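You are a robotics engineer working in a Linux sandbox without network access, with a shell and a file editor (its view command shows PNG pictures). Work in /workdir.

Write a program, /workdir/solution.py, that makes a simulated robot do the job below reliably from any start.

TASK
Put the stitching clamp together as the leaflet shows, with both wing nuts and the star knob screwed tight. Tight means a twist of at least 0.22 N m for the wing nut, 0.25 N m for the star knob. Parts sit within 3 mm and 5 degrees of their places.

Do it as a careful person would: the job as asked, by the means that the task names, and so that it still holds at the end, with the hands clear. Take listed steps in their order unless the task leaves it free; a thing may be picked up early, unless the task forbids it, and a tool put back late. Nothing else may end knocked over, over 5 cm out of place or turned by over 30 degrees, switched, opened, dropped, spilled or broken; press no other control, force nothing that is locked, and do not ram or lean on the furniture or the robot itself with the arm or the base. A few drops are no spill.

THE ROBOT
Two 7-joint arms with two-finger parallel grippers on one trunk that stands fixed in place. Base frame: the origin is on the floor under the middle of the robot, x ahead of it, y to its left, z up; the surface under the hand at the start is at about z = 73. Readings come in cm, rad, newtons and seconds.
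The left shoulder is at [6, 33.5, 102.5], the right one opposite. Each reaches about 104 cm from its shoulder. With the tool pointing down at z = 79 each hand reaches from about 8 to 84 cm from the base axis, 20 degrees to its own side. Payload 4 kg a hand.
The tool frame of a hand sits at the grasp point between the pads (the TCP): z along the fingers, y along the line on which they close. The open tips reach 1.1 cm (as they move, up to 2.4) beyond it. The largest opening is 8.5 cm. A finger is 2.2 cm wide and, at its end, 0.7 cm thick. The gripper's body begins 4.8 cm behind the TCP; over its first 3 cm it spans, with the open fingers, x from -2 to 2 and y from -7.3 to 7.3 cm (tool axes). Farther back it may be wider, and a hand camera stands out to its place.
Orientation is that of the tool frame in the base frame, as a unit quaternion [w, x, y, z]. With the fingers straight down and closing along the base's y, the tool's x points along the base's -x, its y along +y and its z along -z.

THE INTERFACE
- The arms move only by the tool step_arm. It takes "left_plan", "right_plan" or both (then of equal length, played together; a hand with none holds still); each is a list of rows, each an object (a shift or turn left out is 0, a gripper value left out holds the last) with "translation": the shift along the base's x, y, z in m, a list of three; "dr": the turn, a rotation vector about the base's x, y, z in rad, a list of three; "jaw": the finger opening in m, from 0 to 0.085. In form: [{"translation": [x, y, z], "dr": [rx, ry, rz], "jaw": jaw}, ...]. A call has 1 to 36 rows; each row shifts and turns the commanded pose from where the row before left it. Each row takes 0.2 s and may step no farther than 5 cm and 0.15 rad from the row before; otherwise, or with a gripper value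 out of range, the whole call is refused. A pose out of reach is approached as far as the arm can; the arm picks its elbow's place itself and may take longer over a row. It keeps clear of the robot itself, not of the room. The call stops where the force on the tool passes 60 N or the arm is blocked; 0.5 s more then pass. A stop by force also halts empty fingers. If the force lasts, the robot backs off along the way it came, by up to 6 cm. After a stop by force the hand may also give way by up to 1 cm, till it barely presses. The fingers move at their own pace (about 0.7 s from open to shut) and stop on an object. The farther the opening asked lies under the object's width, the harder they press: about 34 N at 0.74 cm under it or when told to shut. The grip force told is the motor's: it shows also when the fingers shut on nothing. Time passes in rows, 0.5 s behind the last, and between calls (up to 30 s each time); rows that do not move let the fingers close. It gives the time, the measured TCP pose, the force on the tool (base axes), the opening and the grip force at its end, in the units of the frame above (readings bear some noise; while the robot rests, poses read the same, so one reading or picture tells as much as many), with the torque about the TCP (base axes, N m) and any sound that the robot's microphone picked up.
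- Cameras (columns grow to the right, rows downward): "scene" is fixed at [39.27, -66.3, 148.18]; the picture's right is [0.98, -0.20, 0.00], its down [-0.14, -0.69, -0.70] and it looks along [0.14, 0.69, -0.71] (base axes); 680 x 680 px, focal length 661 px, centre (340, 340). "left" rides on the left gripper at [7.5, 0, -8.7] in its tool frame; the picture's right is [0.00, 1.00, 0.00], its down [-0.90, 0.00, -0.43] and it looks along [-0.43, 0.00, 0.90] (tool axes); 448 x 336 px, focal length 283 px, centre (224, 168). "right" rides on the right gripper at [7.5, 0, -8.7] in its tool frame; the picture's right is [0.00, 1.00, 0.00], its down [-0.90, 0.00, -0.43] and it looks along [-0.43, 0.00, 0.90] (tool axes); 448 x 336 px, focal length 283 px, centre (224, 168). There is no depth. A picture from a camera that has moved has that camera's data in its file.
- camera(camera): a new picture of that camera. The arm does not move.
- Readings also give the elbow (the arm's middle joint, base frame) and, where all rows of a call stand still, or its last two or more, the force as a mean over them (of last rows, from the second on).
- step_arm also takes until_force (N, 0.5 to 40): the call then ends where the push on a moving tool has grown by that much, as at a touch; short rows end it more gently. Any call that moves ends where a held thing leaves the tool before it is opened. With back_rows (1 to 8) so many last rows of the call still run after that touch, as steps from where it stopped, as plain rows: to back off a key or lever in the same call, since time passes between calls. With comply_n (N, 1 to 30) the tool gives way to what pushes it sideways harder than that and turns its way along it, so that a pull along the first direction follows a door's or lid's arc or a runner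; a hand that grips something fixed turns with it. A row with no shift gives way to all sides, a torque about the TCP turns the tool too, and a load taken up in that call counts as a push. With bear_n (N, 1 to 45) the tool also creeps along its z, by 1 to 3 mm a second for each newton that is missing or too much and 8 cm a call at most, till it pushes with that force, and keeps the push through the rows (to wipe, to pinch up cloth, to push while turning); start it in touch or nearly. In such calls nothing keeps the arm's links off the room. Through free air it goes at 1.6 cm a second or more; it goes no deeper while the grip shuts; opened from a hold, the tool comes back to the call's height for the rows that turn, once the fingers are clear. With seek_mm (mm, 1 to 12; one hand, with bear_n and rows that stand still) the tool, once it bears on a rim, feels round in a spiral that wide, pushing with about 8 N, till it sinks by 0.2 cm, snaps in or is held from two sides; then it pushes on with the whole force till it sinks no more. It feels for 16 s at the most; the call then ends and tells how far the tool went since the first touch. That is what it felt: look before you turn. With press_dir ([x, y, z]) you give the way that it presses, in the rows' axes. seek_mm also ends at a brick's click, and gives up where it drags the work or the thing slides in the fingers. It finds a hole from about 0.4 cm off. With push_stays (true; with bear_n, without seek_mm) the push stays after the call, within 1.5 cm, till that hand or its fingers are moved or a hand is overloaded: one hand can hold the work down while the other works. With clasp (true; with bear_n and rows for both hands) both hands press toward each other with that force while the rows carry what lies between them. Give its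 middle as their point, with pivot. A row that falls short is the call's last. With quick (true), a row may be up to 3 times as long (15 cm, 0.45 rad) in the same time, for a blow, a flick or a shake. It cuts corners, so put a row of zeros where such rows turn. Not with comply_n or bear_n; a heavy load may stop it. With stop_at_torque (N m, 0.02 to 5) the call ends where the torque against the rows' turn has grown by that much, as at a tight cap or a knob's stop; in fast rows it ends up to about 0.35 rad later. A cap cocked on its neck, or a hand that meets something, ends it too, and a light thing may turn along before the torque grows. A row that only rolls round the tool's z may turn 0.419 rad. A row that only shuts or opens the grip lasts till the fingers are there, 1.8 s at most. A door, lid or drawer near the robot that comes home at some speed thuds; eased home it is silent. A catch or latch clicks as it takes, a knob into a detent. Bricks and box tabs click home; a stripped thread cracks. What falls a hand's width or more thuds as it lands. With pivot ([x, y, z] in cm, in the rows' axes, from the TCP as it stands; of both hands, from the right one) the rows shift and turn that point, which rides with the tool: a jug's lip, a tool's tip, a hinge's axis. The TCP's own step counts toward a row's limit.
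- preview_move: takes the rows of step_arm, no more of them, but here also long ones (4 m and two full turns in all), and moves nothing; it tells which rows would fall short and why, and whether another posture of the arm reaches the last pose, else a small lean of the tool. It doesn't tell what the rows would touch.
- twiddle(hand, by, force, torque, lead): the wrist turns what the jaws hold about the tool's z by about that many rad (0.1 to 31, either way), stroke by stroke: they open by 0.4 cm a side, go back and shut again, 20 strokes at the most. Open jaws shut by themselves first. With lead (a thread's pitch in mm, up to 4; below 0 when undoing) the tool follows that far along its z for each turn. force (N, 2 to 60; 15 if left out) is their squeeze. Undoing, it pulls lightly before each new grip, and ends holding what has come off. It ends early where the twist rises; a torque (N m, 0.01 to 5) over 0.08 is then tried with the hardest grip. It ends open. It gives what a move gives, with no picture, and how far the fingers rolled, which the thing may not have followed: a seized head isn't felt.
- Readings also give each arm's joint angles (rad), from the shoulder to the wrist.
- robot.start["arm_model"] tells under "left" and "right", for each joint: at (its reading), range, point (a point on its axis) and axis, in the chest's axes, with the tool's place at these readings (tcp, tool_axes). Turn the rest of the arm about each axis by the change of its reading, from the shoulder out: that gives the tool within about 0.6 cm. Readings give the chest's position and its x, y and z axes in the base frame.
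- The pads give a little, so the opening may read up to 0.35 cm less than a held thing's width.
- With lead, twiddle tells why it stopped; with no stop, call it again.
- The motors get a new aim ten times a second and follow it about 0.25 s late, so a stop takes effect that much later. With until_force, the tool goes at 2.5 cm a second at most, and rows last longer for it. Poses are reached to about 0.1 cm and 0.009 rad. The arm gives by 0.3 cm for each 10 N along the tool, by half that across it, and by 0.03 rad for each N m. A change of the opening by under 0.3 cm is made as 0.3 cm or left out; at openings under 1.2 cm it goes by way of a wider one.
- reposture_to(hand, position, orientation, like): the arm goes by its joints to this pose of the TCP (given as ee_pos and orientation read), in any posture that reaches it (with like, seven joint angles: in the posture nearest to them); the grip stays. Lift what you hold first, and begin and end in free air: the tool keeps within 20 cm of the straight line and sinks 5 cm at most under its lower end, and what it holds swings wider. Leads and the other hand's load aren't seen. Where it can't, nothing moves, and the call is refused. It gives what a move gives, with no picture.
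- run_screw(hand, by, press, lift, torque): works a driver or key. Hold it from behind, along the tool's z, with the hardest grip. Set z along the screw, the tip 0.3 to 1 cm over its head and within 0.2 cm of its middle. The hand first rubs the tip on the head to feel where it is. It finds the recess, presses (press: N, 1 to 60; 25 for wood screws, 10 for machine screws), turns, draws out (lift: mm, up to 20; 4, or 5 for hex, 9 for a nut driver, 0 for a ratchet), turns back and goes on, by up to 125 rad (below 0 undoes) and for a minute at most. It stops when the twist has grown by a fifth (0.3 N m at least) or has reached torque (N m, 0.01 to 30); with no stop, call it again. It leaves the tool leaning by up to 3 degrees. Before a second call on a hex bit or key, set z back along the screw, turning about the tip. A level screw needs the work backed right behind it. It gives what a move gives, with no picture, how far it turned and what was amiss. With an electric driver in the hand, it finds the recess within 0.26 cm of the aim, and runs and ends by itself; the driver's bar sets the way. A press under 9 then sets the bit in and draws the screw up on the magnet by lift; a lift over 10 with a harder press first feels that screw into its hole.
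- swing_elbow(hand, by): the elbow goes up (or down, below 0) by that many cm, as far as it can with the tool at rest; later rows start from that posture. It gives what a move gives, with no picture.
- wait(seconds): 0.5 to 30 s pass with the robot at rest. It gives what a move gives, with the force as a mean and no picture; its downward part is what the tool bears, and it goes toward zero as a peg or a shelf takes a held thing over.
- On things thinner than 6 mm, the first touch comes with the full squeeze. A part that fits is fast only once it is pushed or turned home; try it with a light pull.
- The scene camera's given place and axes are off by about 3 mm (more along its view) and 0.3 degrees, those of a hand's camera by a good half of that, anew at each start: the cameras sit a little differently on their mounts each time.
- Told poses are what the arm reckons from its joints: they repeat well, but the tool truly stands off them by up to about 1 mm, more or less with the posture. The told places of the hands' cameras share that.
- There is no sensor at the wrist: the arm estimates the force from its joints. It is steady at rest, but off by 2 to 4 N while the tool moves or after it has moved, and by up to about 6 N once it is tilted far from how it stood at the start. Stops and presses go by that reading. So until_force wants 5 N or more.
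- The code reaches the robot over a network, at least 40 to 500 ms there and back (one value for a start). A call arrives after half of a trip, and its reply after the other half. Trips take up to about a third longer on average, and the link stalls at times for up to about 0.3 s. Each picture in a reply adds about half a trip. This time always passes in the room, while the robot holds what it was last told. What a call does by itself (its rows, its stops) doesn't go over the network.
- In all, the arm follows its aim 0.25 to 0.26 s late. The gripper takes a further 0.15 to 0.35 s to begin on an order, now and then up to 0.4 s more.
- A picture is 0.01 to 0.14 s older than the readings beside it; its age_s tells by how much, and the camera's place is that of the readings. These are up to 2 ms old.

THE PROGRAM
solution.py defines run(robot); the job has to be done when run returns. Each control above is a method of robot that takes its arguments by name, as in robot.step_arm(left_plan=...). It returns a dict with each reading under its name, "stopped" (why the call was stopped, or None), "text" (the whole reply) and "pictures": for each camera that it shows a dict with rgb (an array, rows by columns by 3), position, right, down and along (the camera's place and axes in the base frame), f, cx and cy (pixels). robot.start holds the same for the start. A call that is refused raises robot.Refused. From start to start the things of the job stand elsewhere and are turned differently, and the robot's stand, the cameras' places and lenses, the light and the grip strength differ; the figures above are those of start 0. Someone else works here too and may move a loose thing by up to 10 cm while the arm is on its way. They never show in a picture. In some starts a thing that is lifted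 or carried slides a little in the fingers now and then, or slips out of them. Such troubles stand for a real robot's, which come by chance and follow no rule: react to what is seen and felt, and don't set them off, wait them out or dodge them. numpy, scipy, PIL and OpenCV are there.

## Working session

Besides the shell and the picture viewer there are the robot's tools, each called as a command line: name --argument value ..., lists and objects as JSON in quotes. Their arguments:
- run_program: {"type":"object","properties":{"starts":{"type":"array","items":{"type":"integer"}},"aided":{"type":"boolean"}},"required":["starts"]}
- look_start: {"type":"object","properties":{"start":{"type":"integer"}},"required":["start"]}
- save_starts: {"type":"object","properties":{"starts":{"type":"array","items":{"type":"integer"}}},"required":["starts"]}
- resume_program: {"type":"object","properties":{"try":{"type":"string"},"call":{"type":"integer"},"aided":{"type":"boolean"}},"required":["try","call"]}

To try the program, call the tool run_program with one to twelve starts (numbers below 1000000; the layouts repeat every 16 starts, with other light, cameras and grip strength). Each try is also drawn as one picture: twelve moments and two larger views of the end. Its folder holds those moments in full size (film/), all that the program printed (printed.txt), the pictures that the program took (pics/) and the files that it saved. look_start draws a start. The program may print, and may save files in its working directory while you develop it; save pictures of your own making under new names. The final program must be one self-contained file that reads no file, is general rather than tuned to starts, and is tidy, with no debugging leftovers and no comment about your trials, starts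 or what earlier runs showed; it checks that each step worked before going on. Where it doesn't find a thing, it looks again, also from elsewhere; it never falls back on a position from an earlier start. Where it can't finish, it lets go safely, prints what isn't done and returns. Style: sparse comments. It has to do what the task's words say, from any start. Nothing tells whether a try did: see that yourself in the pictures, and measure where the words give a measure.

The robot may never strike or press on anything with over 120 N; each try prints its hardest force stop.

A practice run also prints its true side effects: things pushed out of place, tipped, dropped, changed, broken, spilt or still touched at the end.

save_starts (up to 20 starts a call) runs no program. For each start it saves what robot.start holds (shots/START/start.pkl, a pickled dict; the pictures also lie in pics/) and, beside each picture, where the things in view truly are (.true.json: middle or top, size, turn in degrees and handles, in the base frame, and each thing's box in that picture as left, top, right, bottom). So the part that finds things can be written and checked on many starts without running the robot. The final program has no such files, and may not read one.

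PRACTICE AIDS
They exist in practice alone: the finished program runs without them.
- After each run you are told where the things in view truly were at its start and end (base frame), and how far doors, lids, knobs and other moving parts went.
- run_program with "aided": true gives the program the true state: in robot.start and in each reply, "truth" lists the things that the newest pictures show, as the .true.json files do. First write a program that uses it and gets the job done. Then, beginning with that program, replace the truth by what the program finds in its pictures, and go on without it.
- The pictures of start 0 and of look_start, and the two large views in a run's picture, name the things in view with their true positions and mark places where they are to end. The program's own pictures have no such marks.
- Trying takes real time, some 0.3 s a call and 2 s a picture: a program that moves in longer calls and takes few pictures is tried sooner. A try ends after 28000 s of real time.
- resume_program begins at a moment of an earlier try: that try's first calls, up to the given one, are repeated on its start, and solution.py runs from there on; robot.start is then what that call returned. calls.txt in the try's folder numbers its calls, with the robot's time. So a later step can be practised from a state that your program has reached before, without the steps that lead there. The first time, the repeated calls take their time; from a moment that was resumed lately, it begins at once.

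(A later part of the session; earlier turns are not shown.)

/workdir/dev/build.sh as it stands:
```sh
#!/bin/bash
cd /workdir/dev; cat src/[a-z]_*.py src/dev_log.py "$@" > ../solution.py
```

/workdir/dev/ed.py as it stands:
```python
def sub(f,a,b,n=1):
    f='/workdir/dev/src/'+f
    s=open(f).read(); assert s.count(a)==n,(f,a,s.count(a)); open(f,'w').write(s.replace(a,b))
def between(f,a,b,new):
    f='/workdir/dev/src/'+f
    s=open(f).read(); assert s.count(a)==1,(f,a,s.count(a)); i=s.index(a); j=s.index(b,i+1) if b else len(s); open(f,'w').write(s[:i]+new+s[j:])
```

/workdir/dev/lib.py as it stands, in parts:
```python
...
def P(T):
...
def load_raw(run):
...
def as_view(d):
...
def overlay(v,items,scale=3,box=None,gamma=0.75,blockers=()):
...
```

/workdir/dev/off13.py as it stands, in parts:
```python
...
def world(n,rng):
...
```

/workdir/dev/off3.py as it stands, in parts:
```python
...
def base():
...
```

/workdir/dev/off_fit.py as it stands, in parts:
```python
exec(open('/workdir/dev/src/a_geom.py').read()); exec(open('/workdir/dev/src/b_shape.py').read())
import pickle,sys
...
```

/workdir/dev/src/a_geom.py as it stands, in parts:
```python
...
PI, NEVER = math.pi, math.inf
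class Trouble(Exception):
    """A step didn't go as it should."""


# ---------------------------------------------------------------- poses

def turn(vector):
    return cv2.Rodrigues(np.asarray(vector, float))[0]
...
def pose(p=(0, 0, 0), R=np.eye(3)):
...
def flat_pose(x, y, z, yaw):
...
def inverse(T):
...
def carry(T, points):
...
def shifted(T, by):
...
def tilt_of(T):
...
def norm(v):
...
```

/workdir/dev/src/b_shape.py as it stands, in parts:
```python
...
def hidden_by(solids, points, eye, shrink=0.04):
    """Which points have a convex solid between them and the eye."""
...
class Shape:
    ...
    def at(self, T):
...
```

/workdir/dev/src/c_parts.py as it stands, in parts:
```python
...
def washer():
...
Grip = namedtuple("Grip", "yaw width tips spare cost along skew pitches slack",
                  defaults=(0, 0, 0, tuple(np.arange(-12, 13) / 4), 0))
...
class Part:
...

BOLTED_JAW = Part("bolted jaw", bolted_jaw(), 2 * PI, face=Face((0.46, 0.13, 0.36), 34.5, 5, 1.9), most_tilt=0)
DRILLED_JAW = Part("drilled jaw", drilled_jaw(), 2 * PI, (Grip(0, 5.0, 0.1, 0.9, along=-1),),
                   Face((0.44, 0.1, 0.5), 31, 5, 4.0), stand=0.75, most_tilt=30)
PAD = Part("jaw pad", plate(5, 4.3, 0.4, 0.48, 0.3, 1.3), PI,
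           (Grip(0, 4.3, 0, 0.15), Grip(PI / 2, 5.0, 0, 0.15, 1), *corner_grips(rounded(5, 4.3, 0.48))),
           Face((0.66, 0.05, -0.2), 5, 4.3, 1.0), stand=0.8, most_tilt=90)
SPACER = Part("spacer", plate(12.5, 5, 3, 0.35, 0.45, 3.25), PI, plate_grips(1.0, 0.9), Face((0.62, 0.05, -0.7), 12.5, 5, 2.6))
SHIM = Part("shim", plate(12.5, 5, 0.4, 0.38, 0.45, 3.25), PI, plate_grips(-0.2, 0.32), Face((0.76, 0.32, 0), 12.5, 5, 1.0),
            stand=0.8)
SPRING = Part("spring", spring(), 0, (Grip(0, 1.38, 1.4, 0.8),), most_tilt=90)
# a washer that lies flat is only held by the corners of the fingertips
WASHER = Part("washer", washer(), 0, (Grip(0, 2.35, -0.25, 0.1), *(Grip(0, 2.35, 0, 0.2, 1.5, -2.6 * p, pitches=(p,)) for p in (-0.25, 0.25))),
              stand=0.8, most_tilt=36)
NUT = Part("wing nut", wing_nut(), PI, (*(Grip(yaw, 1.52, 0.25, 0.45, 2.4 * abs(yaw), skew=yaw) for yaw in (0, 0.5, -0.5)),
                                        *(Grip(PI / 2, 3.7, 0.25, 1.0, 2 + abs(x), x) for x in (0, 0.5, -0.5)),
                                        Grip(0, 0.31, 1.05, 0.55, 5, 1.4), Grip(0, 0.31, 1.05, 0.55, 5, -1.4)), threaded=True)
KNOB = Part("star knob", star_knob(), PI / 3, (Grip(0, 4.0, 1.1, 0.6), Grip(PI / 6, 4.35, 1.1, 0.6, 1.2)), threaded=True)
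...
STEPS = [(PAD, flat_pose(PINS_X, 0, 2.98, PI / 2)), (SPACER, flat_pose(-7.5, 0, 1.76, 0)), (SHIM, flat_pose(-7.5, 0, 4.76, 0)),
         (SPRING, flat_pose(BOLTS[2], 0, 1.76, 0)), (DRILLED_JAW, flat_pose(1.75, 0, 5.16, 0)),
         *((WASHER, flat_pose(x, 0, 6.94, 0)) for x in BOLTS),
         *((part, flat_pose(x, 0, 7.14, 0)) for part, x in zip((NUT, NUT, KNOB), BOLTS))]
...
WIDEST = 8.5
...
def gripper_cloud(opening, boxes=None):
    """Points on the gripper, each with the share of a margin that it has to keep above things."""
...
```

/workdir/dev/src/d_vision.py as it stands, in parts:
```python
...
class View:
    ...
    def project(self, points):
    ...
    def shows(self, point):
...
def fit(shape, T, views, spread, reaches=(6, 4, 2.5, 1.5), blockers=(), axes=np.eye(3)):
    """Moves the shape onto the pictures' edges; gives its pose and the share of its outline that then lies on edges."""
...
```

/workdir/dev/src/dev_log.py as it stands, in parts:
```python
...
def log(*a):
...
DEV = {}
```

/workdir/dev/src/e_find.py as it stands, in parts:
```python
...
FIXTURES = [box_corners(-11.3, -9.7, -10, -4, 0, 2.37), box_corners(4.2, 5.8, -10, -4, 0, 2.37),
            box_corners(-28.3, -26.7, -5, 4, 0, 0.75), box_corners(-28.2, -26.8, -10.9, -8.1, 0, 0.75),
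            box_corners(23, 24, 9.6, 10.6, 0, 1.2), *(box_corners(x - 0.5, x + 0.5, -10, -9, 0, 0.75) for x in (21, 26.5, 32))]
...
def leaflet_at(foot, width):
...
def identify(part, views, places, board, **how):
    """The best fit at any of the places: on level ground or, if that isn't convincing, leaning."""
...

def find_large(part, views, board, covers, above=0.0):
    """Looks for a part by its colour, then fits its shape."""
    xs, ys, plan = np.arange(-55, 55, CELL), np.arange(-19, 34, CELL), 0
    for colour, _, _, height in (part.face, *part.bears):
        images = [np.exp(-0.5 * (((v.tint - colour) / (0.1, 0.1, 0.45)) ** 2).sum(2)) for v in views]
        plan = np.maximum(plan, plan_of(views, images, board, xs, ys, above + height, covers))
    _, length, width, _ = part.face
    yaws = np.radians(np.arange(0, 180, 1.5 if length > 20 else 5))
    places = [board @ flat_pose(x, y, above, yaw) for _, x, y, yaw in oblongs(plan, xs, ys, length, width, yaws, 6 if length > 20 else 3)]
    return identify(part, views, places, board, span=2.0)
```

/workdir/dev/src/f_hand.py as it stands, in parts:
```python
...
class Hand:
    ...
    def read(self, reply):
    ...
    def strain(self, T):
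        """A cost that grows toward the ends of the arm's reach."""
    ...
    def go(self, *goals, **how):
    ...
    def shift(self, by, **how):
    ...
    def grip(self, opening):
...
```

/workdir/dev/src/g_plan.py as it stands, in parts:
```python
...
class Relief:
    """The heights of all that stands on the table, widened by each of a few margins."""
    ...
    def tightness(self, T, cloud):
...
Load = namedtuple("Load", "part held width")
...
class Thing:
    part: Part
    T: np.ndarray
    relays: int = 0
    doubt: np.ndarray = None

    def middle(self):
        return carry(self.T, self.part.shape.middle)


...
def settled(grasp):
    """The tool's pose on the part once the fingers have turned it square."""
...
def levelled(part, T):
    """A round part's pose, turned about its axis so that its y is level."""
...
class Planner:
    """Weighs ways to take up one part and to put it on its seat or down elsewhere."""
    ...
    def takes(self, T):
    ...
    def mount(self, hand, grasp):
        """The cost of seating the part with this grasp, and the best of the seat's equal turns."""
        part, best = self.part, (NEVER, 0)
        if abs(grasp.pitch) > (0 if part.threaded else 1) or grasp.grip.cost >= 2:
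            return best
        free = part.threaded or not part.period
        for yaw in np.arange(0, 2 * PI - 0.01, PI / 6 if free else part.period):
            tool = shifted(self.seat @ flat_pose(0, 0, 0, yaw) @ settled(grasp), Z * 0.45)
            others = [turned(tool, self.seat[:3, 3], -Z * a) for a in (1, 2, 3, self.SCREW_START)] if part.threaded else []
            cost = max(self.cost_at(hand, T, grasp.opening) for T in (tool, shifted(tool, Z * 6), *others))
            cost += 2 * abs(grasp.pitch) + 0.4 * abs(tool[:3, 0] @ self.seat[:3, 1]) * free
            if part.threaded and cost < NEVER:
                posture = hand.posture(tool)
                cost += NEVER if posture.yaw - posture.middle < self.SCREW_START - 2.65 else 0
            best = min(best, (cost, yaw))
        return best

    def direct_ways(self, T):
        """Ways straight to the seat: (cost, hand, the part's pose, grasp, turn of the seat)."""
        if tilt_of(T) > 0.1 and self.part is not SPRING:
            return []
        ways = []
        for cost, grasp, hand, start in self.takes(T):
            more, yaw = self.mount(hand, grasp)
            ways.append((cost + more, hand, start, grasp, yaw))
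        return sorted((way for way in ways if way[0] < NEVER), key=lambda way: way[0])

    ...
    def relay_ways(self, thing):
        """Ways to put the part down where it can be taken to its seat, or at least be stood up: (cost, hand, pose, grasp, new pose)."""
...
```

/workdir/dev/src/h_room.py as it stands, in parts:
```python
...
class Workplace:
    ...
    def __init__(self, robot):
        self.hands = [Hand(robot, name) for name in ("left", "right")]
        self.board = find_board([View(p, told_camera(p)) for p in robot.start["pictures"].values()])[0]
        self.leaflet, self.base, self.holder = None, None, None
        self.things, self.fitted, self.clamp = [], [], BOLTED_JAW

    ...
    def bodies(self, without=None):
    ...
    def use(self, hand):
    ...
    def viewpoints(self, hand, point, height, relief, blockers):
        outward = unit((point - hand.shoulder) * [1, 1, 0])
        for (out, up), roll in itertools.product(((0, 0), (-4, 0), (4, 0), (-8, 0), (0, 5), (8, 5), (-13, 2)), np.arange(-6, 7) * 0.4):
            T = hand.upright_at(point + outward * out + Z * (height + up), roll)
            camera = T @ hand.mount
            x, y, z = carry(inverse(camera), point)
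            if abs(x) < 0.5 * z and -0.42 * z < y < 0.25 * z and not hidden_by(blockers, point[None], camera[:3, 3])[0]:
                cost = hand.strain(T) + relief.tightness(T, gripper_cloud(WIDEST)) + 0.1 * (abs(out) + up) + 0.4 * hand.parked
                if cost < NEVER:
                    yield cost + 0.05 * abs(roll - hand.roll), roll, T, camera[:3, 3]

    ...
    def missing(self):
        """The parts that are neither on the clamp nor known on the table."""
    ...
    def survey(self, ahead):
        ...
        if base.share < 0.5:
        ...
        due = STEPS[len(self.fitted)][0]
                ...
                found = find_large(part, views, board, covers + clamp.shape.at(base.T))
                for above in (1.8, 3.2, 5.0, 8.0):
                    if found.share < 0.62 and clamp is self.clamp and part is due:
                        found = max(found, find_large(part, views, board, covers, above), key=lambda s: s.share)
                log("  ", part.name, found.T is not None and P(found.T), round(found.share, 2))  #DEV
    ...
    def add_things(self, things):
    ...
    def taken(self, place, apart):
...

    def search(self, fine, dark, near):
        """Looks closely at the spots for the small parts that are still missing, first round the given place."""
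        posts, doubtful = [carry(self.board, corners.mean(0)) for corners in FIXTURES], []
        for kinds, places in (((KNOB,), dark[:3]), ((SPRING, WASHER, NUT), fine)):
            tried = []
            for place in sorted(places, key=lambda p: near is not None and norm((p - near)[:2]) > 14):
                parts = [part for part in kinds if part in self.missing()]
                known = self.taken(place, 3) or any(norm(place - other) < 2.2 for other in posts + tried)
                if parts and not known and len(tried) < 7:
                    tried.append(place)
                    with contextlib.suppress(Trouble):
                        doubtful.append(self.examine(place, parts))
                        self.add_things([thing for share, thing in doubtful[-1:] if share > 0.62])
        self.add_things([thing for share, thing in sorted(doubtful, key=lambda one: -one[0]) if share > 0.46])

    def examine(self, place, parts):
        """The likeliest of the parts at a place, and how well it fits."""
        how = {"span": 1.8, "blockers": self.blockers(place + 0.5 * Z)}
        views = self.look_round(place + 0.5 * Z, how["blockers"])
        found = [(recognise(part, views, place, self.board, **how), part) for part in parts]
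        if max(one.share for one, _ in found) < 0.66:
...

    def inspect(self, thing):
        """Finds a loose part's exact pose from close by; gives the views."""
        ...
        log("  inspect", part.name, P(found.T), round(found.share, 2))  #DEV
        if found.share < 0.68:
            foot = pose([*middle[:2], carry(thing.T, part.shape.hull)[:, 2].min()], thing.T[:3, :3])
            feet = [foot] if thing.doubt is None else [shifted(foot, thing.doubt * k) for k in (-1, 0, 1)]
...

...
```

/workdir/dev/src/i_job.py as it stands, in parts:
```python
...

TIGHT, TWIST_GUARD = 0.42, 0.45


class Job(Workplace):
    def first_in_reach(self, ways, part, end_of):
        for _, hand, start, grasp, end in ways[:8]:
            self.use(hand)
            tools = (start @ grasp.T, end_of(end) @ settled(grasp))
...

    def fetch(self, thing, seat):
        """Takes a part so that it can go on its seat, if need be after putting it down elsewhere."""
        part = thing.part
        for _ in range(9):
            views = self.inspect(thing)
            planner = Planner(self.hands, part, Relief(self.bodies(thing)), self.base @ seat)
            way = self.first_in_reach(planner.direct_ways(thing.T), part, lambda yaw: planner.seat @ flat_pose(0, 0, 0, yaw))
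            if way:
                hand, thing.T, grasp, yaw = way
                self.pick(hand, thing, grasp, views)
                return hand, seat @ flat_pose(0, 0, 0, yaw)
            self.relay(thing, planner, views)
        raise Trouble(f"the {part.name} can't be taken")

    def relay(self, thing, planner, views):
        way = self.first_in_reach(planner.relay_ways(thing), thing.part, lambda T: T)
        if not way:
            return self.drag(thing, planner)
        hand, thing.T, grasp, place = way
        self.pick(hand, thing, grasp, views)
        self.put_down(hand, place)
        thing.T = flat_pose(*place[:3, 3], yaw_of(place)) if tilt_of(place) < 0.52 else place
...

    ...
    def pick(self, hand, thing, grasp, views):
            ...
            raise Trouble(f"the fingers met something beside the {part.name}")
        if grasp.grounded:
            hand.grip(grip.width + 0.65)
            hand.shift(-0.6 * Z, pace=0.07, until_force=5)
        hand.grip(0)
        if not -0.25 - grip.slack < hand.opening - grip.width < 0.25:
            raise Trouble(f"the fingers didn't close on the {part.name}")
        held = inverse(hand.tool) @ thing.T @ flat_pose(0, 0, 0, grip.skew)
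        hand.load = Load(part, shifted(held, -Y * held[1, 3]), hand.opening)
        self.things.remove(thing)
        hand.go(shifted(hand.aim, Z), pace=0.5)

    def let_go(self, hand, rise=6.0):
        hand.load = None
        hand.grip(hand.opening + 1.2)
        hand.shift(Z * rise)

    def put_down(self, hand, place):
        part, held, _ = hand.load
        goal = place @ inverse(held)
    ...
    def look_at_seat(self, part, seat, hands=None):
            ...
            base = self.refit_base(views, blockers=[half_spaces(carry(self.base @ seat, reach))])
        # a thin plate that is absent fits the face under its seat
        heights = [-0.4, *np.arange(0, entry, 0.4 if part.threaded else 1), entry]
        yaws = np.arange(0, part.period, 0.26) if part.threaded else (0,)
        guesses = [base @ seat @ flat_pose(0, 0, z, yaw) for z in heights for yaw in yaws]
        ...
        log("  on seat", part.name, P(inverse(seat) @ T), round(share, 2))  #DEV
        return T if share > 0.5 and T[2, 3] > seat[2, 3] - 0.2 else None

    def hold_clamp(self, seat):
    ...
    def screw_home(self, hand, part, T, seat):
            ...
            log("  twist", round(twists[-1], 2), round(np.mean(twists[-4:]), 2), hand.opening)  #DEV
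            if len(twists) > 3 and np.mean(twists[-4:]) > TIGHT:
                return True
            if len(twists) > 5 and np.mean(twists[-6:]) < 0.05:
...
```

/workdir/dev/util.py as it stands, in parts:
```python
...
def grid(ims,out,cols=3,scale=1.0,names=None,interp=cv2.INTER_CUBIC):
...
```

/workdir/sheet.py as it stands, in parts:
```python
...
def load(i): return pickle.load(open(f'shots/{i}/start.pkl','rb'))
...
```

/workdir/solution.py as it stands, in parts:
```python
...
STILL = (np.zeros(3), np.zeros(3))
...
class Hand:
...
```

```bash
cd /workdir/dev; cp -r src src_021; cat > e_.py <<'E'
from ed import *
sub('a_geom.py','''    """A step didn't go as it should."""
''','''    """A step didn't go as it should."""


class Missed(Trouble):
    """The fingers came up without the part."""
''')
between('c_parts.py','# a washer that lies flat is only','NUT = Part','''WASHER = Part("washer", washer(), 0, tuple(washer_grips()), stand=0.8, most_tilt=36)
''')
sub('c_parts.py','''BOLTED_JAW = Part(''','''def washer_grips():
    """The rim well inside the pads' lower corners; a washer that lies flat leaves them only the very corner."""
    for pitch in np.arange(-5, 6) / 4:
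        sin, cos = math.sin(pitch), math.cos(pitch)
        yield Grip(0, 2.35, 0.1 - 0.4 * cos - 0.5 * abs(sin), 0.15, 0, 0.6 * sin - 0.5 * np.sign(sin) * cos, pitches=(pitch,))
    for pitch in (-0.25, 0.25):
        yield Grip(0, 2.35, 0, 0.2, 1.5, -2.2 * pitch, pitches=(pitch,))


BOLTED_JAW = Part(''')
sub('g_plan.py','settled(grasp), Z * 0.45)','settled(grasp), Z * 0.6)')
sub('g_plan.py','if tilt_of(T) > 0.1 and self.part is not SPRING:','if tilt_of(T) > 0.1 and self.part not in (SPRING, WASHER):')
sub('g_plan.py','''    relays: int = 0
''','''    relays: int = 0
    misses: int = 0
''')
# fetch / pick
between('i_job.py','    def first_in_reach','            self.use(hand)','''    def first_in_reach(self, ways, thing, end_of):
        part = thing.part  #DEV
        for _, hand, start, grasp, end in (ways[2 * (thing.misses // 2):] or ways)[:8]:
''')
between('i_job.py','''        part = thing.part
        for _ in range(9):''','        if not way:\n            return self.drag','''        for _ in range(9):
            views = self.inspect(thing)
            planner = Planner(self.hands, thing.part, Relief(self.bodies(thing)), self.base @ seat)
            way = self.first_in_reach(planner.direct_ways(thing.T), thing, lambda yaw: planner.seat @ flat_pose(0, 0, 0, yaw))
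            try:
                if way:
                    hand, thing.T, grasp, yaw = way
                    self.pick(hand, thing, grasp, views)
                    return hand, seat @ flat_pose(0, 0, 0, yaw)
                self.relay(thing, planner, views)
            except Missed:
                thing.misses += 1
                log("  MISSED")  #DEV
        raise Trouble(f"the {thing.part.name} can't be taken")

    def relay(self, thing, planner, views):
        way = self.first_in_reach(planner.relay_ways(thing), thing, lambda T: T)
''')
between('i_job.py','        if grasp.grounded:','    def let_go','''        if grasp.grounded:
            hand.grip(grip.width + 0.65)
            hand.shift(-0.6 * Z, pace=0.07, until_force=5)
        # squeezed hard while it rests, a washer's thin rim goes under the fingertips
        gently = grasp.grounded and part is WASHER
        hand.grip((grip.width - 0.27) * gently)
        held = inverse(hand.tool) @ thing.T @ flat_pose(0, 0, 0, grip.skew)
        if gently:
            hand.shift(0.6 * Z, pace=0.3)
            hand.grip(0)
        if not -0.25 - grip.slack < hand.opening - grip.width < 0.25:
            self.let_go(hand)
            raise Missed(f"the fingers didn't close on the {part.name}")
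        hand.load = Load(part, shifted(held, -Y * held[1, 3]), hand.opening)
        self.things.remove(thing)
        hand.go(shifted(hand.aim, Z), pace=0.5)

''')
between('i_job.py','        # a thin plate that is absent','        yaws = np.arange(0, part.period, 0.26)','''        heights = [*np.arange(0, entry, 0.4 if part.threaded else 1), entry]
''')
sub('i_job.py','''        return T if share > 0.5 and T[2, 3] > seat[2, 3] - 0.2 else None
''','''        # the outline of a thin plate is much like that of the face under it
        coloured = part not in (PAD, SHIM) or any(shows_colour(view, part, base @ T) for view in views)
        log("  coloured", coloured)  #DEV
        return T if share > 0.5 and coloured else None
''')
sub('e_find.py','''def find_large(part, views, board, covers, above=0.0):
    """Looks for a part by its colour, then fits its shape."""''','''def shows_colour(view, part, T):
    points = carry(T, list(itertools.product(np.linspace(-1.8, 1.8, 5), (-1.4, -0.8, 0.8, 1.4), (0.4,))))
    tints = [view.tint[tuple(np.rint(view.project(p)[::-1]).astype(int))] for p in points if view.shows(p)]
    return bool(tints) and (np.median(tints, 0)[:2] > np.subtract(part.face.colour[:2], (0.07, 0.1))).all()


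def find_large(part, views, board, covers, above=0.0, slant=0.0):
    """Looks for a part by its colour, which is deeper on a slanting face, then fits its shape."""''')
sub('e_find.py','''        images = [np.exp(-0.5 * (((v.tint - colour) / (0.1, 0.1, 0.45)) ** 2).sum(2)) for v in views]''','''        colour = colour + slant * np.array([0.17, 0.24, -0.4])
        images = [np.exp(-0.5 * (((v.tint - colour) / (0.1, 0.1 + 0.05 * slant, 0.45)) ** 2).sum(2)) for v in views]''')
sub('h_room.py','''                for above in (1.8, 3.2, 5.0, 8.0):
                    if found.share < 0.62 and clamp is self.clamp and part is due:
                        found = max(found, find_large(part, views, board, covers, above), key=lambda s: s.share)''','''                for above, slant in ((0, 1), (1.8, 0), (3.2, 0), (5, 0), (8, 0), (3.2, 1), (6, 1)):
                    if found.share < 0.62 and clamp is self.clamp and part is due:
                        found = max(found, find_large(part, views, board, covers, above, slant), key=lambda s: s.share)''')
sub('h_room.py','''            if abs(x) < 0.5 * z and -0.42 * z < y < 0.25 * z and not hidden_by(blockers, point[None], camera[:3, 3])[0]:
                cost = hand.strain(T) + relief.tightness(T, gripper_cloud(WIDEST)) + 0.1 * (abs(out) + up) + 0.4 * hand.parked
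''','''            if abs(x) < 0.5 * z and -0.42 * z < y < 0.25 * z:
                cost = hand.strain(T) + relief.tightness(T, gripper_cloud(WIDEST)) + 0.1 * (abs(out) + up) + 0.4 * hand.parked
                cost += 8 * hidden_by(blockers, point[None], camera[:3, 3])[0]
''')
between('h_room.py','    def search(self','    def examine','''    def search(self, fine, dark, near):
        """Looks closely for the small parts that are still missing: at new spots first, and first round the given place."""
        def rank(place):
            return sum(norm((place - old)[:2]) < 1.5 for old in self.stale), near is not None and norm((place - near)[:2]) > 14

        fixtures, doubtful = [carry(self.board, corners.mean(0)) for corners in FIXTURES], []
        for kinds, places in (((KNOB,), dark[:3]), ((SPRING, WASHER, NUT), fine), ((WASHER,), fixtures[5:])):
            tried, on_posts = [], len(kinds) == 1 and WASHER in kinds
            for place in sorted(places, key=rank):
                parts = [part for part in kinds if part in self.missing()]
                known = self.taken(place, 3) or any(norm(place - other) < 2.2 for other in fixtures * (not on_posts) + tried)
                if parts and not known and len(tried) < 7:
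                    tried.append(place)
                    with contextlib.suppress(Trouble):
                        doubtful.append(self.examine(place, parts))
                        self.add_things([thing for share, thing in doubtful[-1:] if share > 0.62])
            self.stale += places + tried
        self.add_things([thing for share, thing in sorted(doubtful, key=lambda one: -one[0]) if share > 0.46])

''')
sub('h_room.py','self.things, self.fitted, self.clamp = [], [], BOLTED_JAW','self.things, self.stale, self.fitted, self.clamp = [], [], [], BOLTED_JAW')
sub('h_room.py','''        if found.share < 0.68:
            foot =''','''        # the arm's small errors differ from view to view
        singly = [fit(part.shape, found.T, [view], (0.1, 0.1, 0, 0, 0, 0), (3, 2, 1.5), blockers)[1] for view in views]
        log("  singly", np.round(singly, 2))  #DEV
        if found.share < 0.68 and np.median(singly) < 0.8:
            foot =''')
sub('i_job.py','''            if len(twists) > 3 and np.mean(twists[-4:]) > TIGHT:
''','''            if any(len(twists) >= count and np.mean(twists[-count:]) > twist for count, twist in TIGHT):
''')
sub('i_job.py','''TIGHT, TWIST_GUARD = 0.42, 0.45
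''','''# the twist is read with much noise: so many readings in a row, with a mean over so many N m, count as tight
TIGHT, TWIST_GUARD = ((4, 0.42), (2, 0.6), (1, 0.85)), 0.45
''')
E
python3 e_.py; grep -n "take(" src/*.py | head; grep -n "tips" src/*.py
```

```text
src/d_vision.py:86:        return self.maps.take(index, mode="clip") @ weights
src/g_plan.py:109:    def take(self, hand, grasp, T):
src/g_plan.py:124:        found = [(*self.take(hand, grasp, T), hand, T) for T in poses for hand in self.hands for grasp in grasps_of(self.part)]
src/g_plan.py:165:            cost = self.take(hand, grasp, T)[0]
src/g_plan.py:181:                self.known[key] = min([40] + [cost + self.take(hand, grasp, T)[0] for cost, hand, grasp in options])
src/c_parts.py:79:# the tool's yaw, the width, the fingertips' height and how much higher they may be, a cost, a shift along x,
src/c_parts.py:81:Grip = namedtuple("Grip", "yaw width tips spare cost along skew pitches slack",
src/c_parts.py:100:def plate_grips(tips, spare):
src/c_parts.py:101:    return tuple(Grip(0, 5.0, tips, spare, abs(along) / 3, along) for along in (0, -3, 3))
src/g_plan.py:76:            pad_middle = turn(Z * yaw * (not part.period)) @ (grip.along, 0, grip.tips + abs(math.cos(pitch)) + abs(math.sin(pitch)))
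src/g_plan.py:120:        return cost + grasp.cost + lift + 2 * abs(tool[2, 1]), grasp._replace(T=inverse(T) @ tool, grounded=lift > 0 >= grip.tips)
src/g_plan.py:218:        """Ways to set the shut fingertips down on the surface at one of the points: (cost, hand, the tool's pose)."""
src/i_job.py:91:        # squeezed hard while it rests, a washer's thin rim goes under the fingertips
src/i_job.py:250:        above = grip.tips + 0.25 + finger_reach(grip.width)
```

```bash
cd /workdir/dev; export OMP_NUM_THREADS=1 OPENBLAS_NUM_THREADS=1; cat > e_.py <<'E'
from ed import *
sub('c_parts.py','yield Grip(0, 2.35, 0, 0.2, 1.5, -2.2 * pitch, pitches=(pitch,))','yield Grip(0, 2.35, -0.4, 0.6, 1.5, -2.2 * pitch, pitches=(pitch,))')
E
python3 e_.py; cat off25.py | head -50; cat > o1.py <<'E'
from lib import *
import time
R=load_raw('020_start15'); V=[as_view(d) for d in R[20:28]]
board=flat_pose(51.81,-0.81,74.5,math.radians(-88.3)); base=flat_pose(64.66,0.21,74.5,math.radians(90.4))
t=time.time(); f=find_large(PAD,V,board,BOLTED_JAW.shape.at(base),0,1); print(P(f.T),f.share,time.time()-t)
f=find_large(PAD,V,board,[],3.2,1); print(P(f.T),f.share,time.time()-t)
grid([overlay(v,[('jaw pad',f.T)],3,450) for v in V[:4]],'/workdir/v/a.png',4)
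# bare posts
R=load_raw('020_start3'); L=open('/workdir/runs/020_start3/log.txt').read()
V=[as_view(d) for d in R if d['tool'][2,3]<88 and d['part'] is None]
board=flat_pose(51.1,6.6,74.5,-PI/2)
for c in FIXTURES[5:]:
    p=carry(board,c.mean(0)); vs=[v for v in V if v.shows(p) and norm(v.camera[:3,3]-p)<26]
    for k in range(0,len(vs),3):
        s=identify(WASHER,vs[k:k+3],[pose(p)],board,span=1.8); print(p.round(1),k,P(s.T),round(s.share,2))
E
python3 o1.py
```

```text
exec(open('off13.py').read().split("if __name__")[0])
import collections
rng=np.random.default_rng(int(sys.argv[1]))
def inside(bodies,pts):
    return any(((pts@h[:,:3].T+h[:,3]).max(1)<-0.01).any() for h in map(half_spaces,bodies))
def try_it(job,thing,seat):
    out=''
    for k in range(5):
        pl=Planner(job.hands,thing.part,Relief(job.bodies(thing)),job.base@seat)
        if pl.direct_ways(thing.T): return out+'direct'
        w=pl.relay_ways(thing)
        if w: return out+('relay' if not w[0][3].grip.slack else 'corner')
        top = carry(thing.T, thing.part.shape.hull)[:, 2].max()
        d=pl.drags(thing, Relief(b for b in job.bodies(thing) if b[:, 2].min() < top),BOARD.at(job.board))
        if not d: return out+'STUCK'
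        out+="drag " if d[0][2][2,3]-2.45>74.62+1.1*abs(d[0][2][2,0]) else "push "
        thing.T=shifted(thing.T,d[0][3])
    return out+'NOPE'
step=int(sys.argv[2]); cnt=collections.Counter()
for trial in range(int(sys.argv[3])):
    job=world(int(rng.choice([16,20,23,25,30])),rng)
    for part,seat in STEPS[:step]:
        job.things.remove([t for t in job.things if t.part is part][-1]); job.add_to_clamp(part,seat)
    part,seat=STEPS[step]; t=[t for t in job.things if t.part is part][0]
    a,b=t.T[:3,3],(job.base@seat)[:3,3]
    while True:
        p=a+(b-a)*rng.uniform(0.2,1.1)+rng.normal(0,3,3)
        if (np.abs(carry(inverse(job.board),p)[:2])>(33,13)).any(): continue
        yaw=rng.uniform(0,2*PI) if not part.face or part is PAD else yaw_of(t.T)+rng.normal(0,0.2)
        t.T=levelled(part,flat_pose(*p[:2],74.5,yaw))
        if part is SPRING: t.T=flat_pose(*p[:2],75.18,yaw)@pose(R=turn(Y*PI/2))
        if not inside([b_ for b_ in job.bodies(t) if b_[:,2].max()>74.6],carry(t.T,part.shape.points)+Z*0.03): break
    T0=t.T; r=try_it(job,t,seat); cnt[r]+=1
    if r.endswith(('NOPE','STUCK')): print('  ',r,P(inverse(job.base)@T0),P(inverse(job.board)@T0))
print(part.name,dict(cnt))
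[64.53 18.65 75.97 y-0.4 t49.5] 0.6943946111831368 7.766896963119507
[64.53 18.65 75.97 y-0.5 t49.5] 0.6969974121827575 15.665047645568848
[ 41.6 -14.4  74.9] 0 [41.73 -14.37 75.30 y0.6 t0.0] 0.88
[ 41.6 -14.4  74.9] 3 [41.75 -14.39 75.30 y-0.5 t0.0] 0.82
[ 41.6 -14.4  74.9] 6 [41.72 -14.37 75.30 y0.5 t0.0] 0.88
[ 41.6 -14.4  74.9] 9 [41.68 -14.35 75.22 y0.3 t4.4] 0.86
[ 41.6 -19.9  74.9] 0 [41.77 -19.92 75.30 y-0.7 t0.0] 0.84
[ 41.6 -19.9  74.9] 3 [41.74 -19.86 75.30 y0.7 t0.0] 0.9
[ 41.6 -19.9  74.9] 6 [41.76 -19.86 75.30 y0.3 t0.0] 0.88
[ 41.6 -19.9  74.9] 9 [41.59 -19.53 74.74 y-0.2 t12.8] 0.36
[ 41.6 -19.9  74.9] 12 [41.97 -20.25 75.15 y-0.4 t40.3] 0.28
[ 41.6 -19.9  74.9] 15 [42.02 -19.50 75.01 y-3.3 t26.8] 0.38
[ 41.6 -25.4  74.9] 0 [41.82 -25.38 75.30 y0.1 t0.0] 0.86
[ 41.6 -25.4  74.9] 3 [41.77 -25.37 75.30 y-0.1 t0.0] 0.87
[ 41.6 -25.4  74.9] 6 [41.23 -25.36 74.50 y-0.0 t0.0] 0.36
[ 41.6 -25.4  74.9] 9 [41.80 -25.49 75.17 y8.6 t42.3] 0.33
[ 41.6 -25.4  74.9] 12 [41.76 -25.92 74.78 y4.8 t27.5] 0.38
[ 41.6 -25.4  74.9] 15 [42.20 -25.03 74.82 y2.8 t25.7] 0.32
```

```bash
cd /workdir/dev; export OMP_NUM_THREADS=1 OPENBLAS_NUM_THREADS=1; sed -n 1,32p off13.py; cat > o1.py <<'E'
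exec(open('off13.py').read().split("if __name__")[0])
rng=np.random.default_rng(0)
job=world(16,rng)
job.board=flat_pose(51.81,-0.81,74.5,math.radians(-88.3)); job.base=flat_pose(64.66,0.21,74.5,math.radians(90.4)); job.leaflet=leaflet_at(job.board@flat_pose(9,17.8,-1.5,0),45)
job.things=[Thing(DRILLED_JAW,flat_pose(44.77,0.03,76.87,math.radians(-88))),Thing(SPACER,flat_pose(54.6,8.17,74.5,-PI/2)),Thing(SHIM,flat_pose(50.49,26.66,75.3,math.radians(-88.5)))]
t=Thing(PAD,pose((64.53,18.65,75.97),turn(X*math.radians(-49.5)))); job.things.append(t)
print(carry(t.T,PAD.shape.hull).min(0),carry(t.T,PAD.shape.hull).max(0))
pl=Planner(job.hands,PAD,Relief(job.bodies(t)),job.base@STEPS[0][1])
for w in pl.takes(t.T)[:4]: print(round(w[0],2),w[1].grip[:6],w[1].pitch,w[2].name)
for w in pl.relay_ways(t)[:4]: print(round(w[0],2),w[1].name,w[3].grip[:6],w[3].pitch,P(w[4]))
# washers
for T in (job.board@flat_pose(26.5,-9.5,0.8,0), job.board@flat_pose(16.5,-3.5,0,0), job.board@pose((26.5,-9.0,0.8),turn(X*-0.68)), job.board@pose((26.5,-9.1,0.8),turn(Y*0.4))):
    t=Thing(WASHER,levelled(WASHER,T)); pl=Planner(job.hands,WASHER,Relief(job.bodies(t)),job.base@STEPS[5][1])
    for w in pl.direct_ways(t.T)[:2]: print(P(T),round(w[0],2),w[1].name,np.round(w[3].grip[:6],2),w[3].pitch,w[3].grounded,P(w[2]@w[3].T))
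E
python3 o1.py
```

```text
exec(open('lib.py').read())
import time
ODD=pickle.load(open('odd_poses.pkl','rb'))
class Fake:
    class Refused(Exception): pass
    def __init__(s,start): s.start=start
def truth_pose(part,t,rng):
    yaw,tilt=math.radians(t['yaw']),math.radians(t['tilt'])
    a=rng.uniform(0,2*PI) if not part.face else 0
    R=turn(Z*yaw)@turn(tilt*np.array([math.cos(a),math.sin(a),0]))
    mid=part.shape.middle.copy()
    if part is BOLTED_JAW: mid[:2]=0
    T=pose(np.array(t['centre'])-R@mid,R)
    T[2,3]=t['foot_top_z'][0]-(part.shape.hull@R[2]).min()
    return levelled(part,T)
def world(n,rng):
    meta=pickle.load(open(glob.glob(f'/workdir/runs/0[01][09]_start{n}')[0]+'/meta.pkl','rb'))
    things={}
    for t in meta['things']: things.setdefault(TRUE[t['name']],[]).append(t)
    job=Job(Fake(meta['start']))
    b=things['board'][0]; job.board=flat_pose(*b['centre'][:2],BOARD_TOP,math.radians(wrapped(b['yaw']+90,180)-90))
    l=things['leaflet'][0]; job.leaflet=leaflet_at(flat_pose(*l['centre'][:2],73,math.radians(l['yaw']))@pose((0,-9.65,0)),45)
    job.base=truth_pose(BOLTED_JAW,things['bolted jaw'][0],rng)
    for k,ts in things.items():
        if k in PARTS and k!='bolted jaw':
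            for i,t in enumerate(ts): job.things.append(Thing(PARTS[k],levelled(PARTS[k],ODD[n,k,i]) if t['tilt']>3 and (n,k,i) in ODD else truth_pose(PARTS[k],t,rng)))
    return job
if __name__=='__main__':
  rng=np.random.default_rng(0)
  for n in map(int,sys.argv[1:]):
    job=world(n,rng); print('== layout',n%16,'base',P(job.base),'missing',[p.name for p in job.missing()])
    for part,seat in STEPS:
[62.03  17.254 74.335] [67.03  20.35  77.865]
2.07 (1.5707963267948966, 5.0, 0, 0.15, 1, 0) 0.25 left
2.07 (1.5707963267948966, 5.0, 0, 0.15, 1, 0) -0.5 left
2.07 (1.5707963267948966, 5.0, 0, 0.15, 1, 0) 0.5 left
2.08 (1.5707963267948966, 5.0, 0, 0.15, 1, 0) -0.75 left
5.99 left (1.5707963267948966, 5.0, 0, 0.15, 1, 0) 0.25 [60.25 23.00 74.50 y-150.0 t0.0]
6.0 left (1.5707963267948966, 5.0, 0, 0.15, 1, 0) 0.25 [60.25 23.00 74.50 y-30.0 t0.0]
6.01 left (1.5707963267948966, 5.0, 0, 0.15, 1, 0) -0.25 [60.25 23.00 74.50 y-150.0 t0.0]
6.03 left (1.5707963267948966, 5.0, 0, 0.15, 1, 0) -0.25 [60.25 23.00 74.50 y-30.0 t0.0]
[43.10 -27.58 75.30 y-88.3 t0.0] 1.74 right [ 0.    2.35 -0.3   0.15  0.    0.  ] 0.0 False [43.10 -27.58 77.38 y-90.0 t180.0]
[43.10 -27.58 75.30 y-88.3 t0.0] 1.74 right [ 0.    2.35 -0.3   0.15  0.    0.  ] 0.0 False [43.10 -27.58 77.38 y-0.0 t180.0]
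[48.80 -17.41 74.50 y-88.3 t0.0] 4.28 right [ 0.    2.35 -0.4   0.6   1.5  -0.55] 0.25 True [48.91 -17.59 77.12 y-60.0 t165.7]
[48.80 -17.41 74.50 y-88.3 t0.0] 4.28 right [ 0.    2.35 -0.4   0.6   1.5   0.55] -0.25 True [48.91 -17.59 77.12 y120.0 t165.7]
[43.60 -27.57 75.30 y-88.3 t39.0] 2.79 right [ 0.    2.35 -0.49  0.15  0.   -0.15] 0.5 False [44.51 -27.54 77.24 y1.7 t169.7]
[43.60 -27.57 75.30 y-88.3 t39.0] 3.17 right [ 0.    2.35 -0.53  0.15  0.    0.04] 0.75 False [44.02 -27.55 77.39 y1.7 t176.0]
[43.50 -27.57 75.30 y-88.3 t22.9] 2.22 right [ 0.    2.35 -0.41  0.15  0.   -0.34] 0.25 False [43.52 -28.40 77.28 y-88.3 t171.4]
[43.50 -27.57 75.30 y-88.3 t22.9] 2.22 right [ 0.    2.35 -0.41  0.15  0.    0.34] -0.25 False [43.52 -28.40 77.28 y91.7 t171.4]
```

```bash
cd /workdir/dev; cat > inject2.py <<'E'
def begin(job):
    rng = np.random.default_rng(int(abs(np.dot(job.hands[0].robot.start["left_ee_pos"], (1e6, 1e4, 1e2)))) + int(job.hands[0].robot.start["pictures"]["scene"]["rgb"].sum()) + SEED)
    drops = {int(k): int(rng.integers(0, 6)) for k in rng.choice(11, COUNT, replace=False, p=np.divide(WEIGHTS, sum(WEIGHTS)))}
    log("START", drops)
    plain = Hand.play
    def play(self, rows, **options):
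        k = len(job.fitted)
        if self.load and k in drops and not options:
            drops[k] -= 1
            if drops[k] < 0:
                del drops[k]
                i = int(rng.integers(len(rows) // 3, len(rows)))
                rows = list(rows[:i + 5]) + [STILL] * 8
                rows[i] = (*rows[i][:2], self.opening + 1.0)
                rows[i + 4] = (*rows[i + 4][:2], 0)
                log("  INJECT", self.load.part.name, i, P(self.tool))
        return plain(self, rows, **options)
    Hand.play = play
DEV["begin"] = begin
E
cat > p3.py <<'E'
SEED, COUNT, WEIGHTS = 0, 3, (3, 1, 1.5, 1.5, 1, 2, 2, 2, 1, 1, 1)
DEV["turn"] = 6
E
./build.sh inject2.py p3.py; python3 -c "import ast;ast.parse(open('/workdir/solution.py').read())"; cat brief.sh
```

```text
#!/bin/bash
# one line per step
for d in "$@"; do echo "== $d"; python3 - "$d" <<'P'
import sys,re
out=[];t=''
for l in open(f'/workdir/runs/{sys.argv[1]}/log.txt'):
    s=l.strip()
    if l.startswith('      '):
        if not s.startswith('view'): t=s.split()[0]
        if 'stopped' in s and 'until_force' not in s: out[-1]+=' !'+s[s.index('stopped'):][:60]
        continue
    if s.startswith('STEP'): out.append(f'{t} {s[5:]}:')
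    elif s.startswith('way'): w=s.split(); i=w.index('pitch'); out[-1]+=f" way({w[i-2]},{w[i-1][0]},p{w[i+1]},{re.search(r'yaw=([-0-9.]+)',s).group(1)[:4]})"
    elif s.startswith('inspect'): out[-1]+=' i'+s.split()[-1]+(s.split()[-2][:-1] if float(s.split()[-2][1:-1])>2 else '')
    elif s.startswith('identify'): out[-1]+=' id'+s.split()[-1]+s.split()[-2][:-1]
    elif s.startswith('last look'): out[-1]+=' ll'+s.split()[-2]
    elif s.startswith('touch'): out[-1]+=' d'+s.split()[-1]
    elif s.startswith('circle'): out[-1]+=' c'+s.split()[-1]
    elif s.startswith('left to'): out[-1]+=' L'+s.split()[-1]
    elif s.startswith('on seat'): out[-1]+=' S'+s[s.index('['):]
    elif s.startswith('base'): out[-1]+=' b'+s.split()[-1]
    elif s.startswith('INJECT'): out[-1]+=' INJECT'
    elif s.startswith('drag'): out[-1]+=' DRAG'+s[s.rindex('['):]
    elif s.startswith('twist'): out[-1]+=' '+s.split()[1]
    elif s.startswith('examine'): out[-1]+=' EX'+re.sub(r'\s+',' ',s[7:]).replace("'","")
    elif s.startswith(('TROUBLE','END','no look','Trace')): out[-1]+='\n     '+s
    elif s.startswith('preview') and 'every row' not in s: out[-1]+=' PV:'+s[8:70]
print('\n'.join(out))
P
done
```

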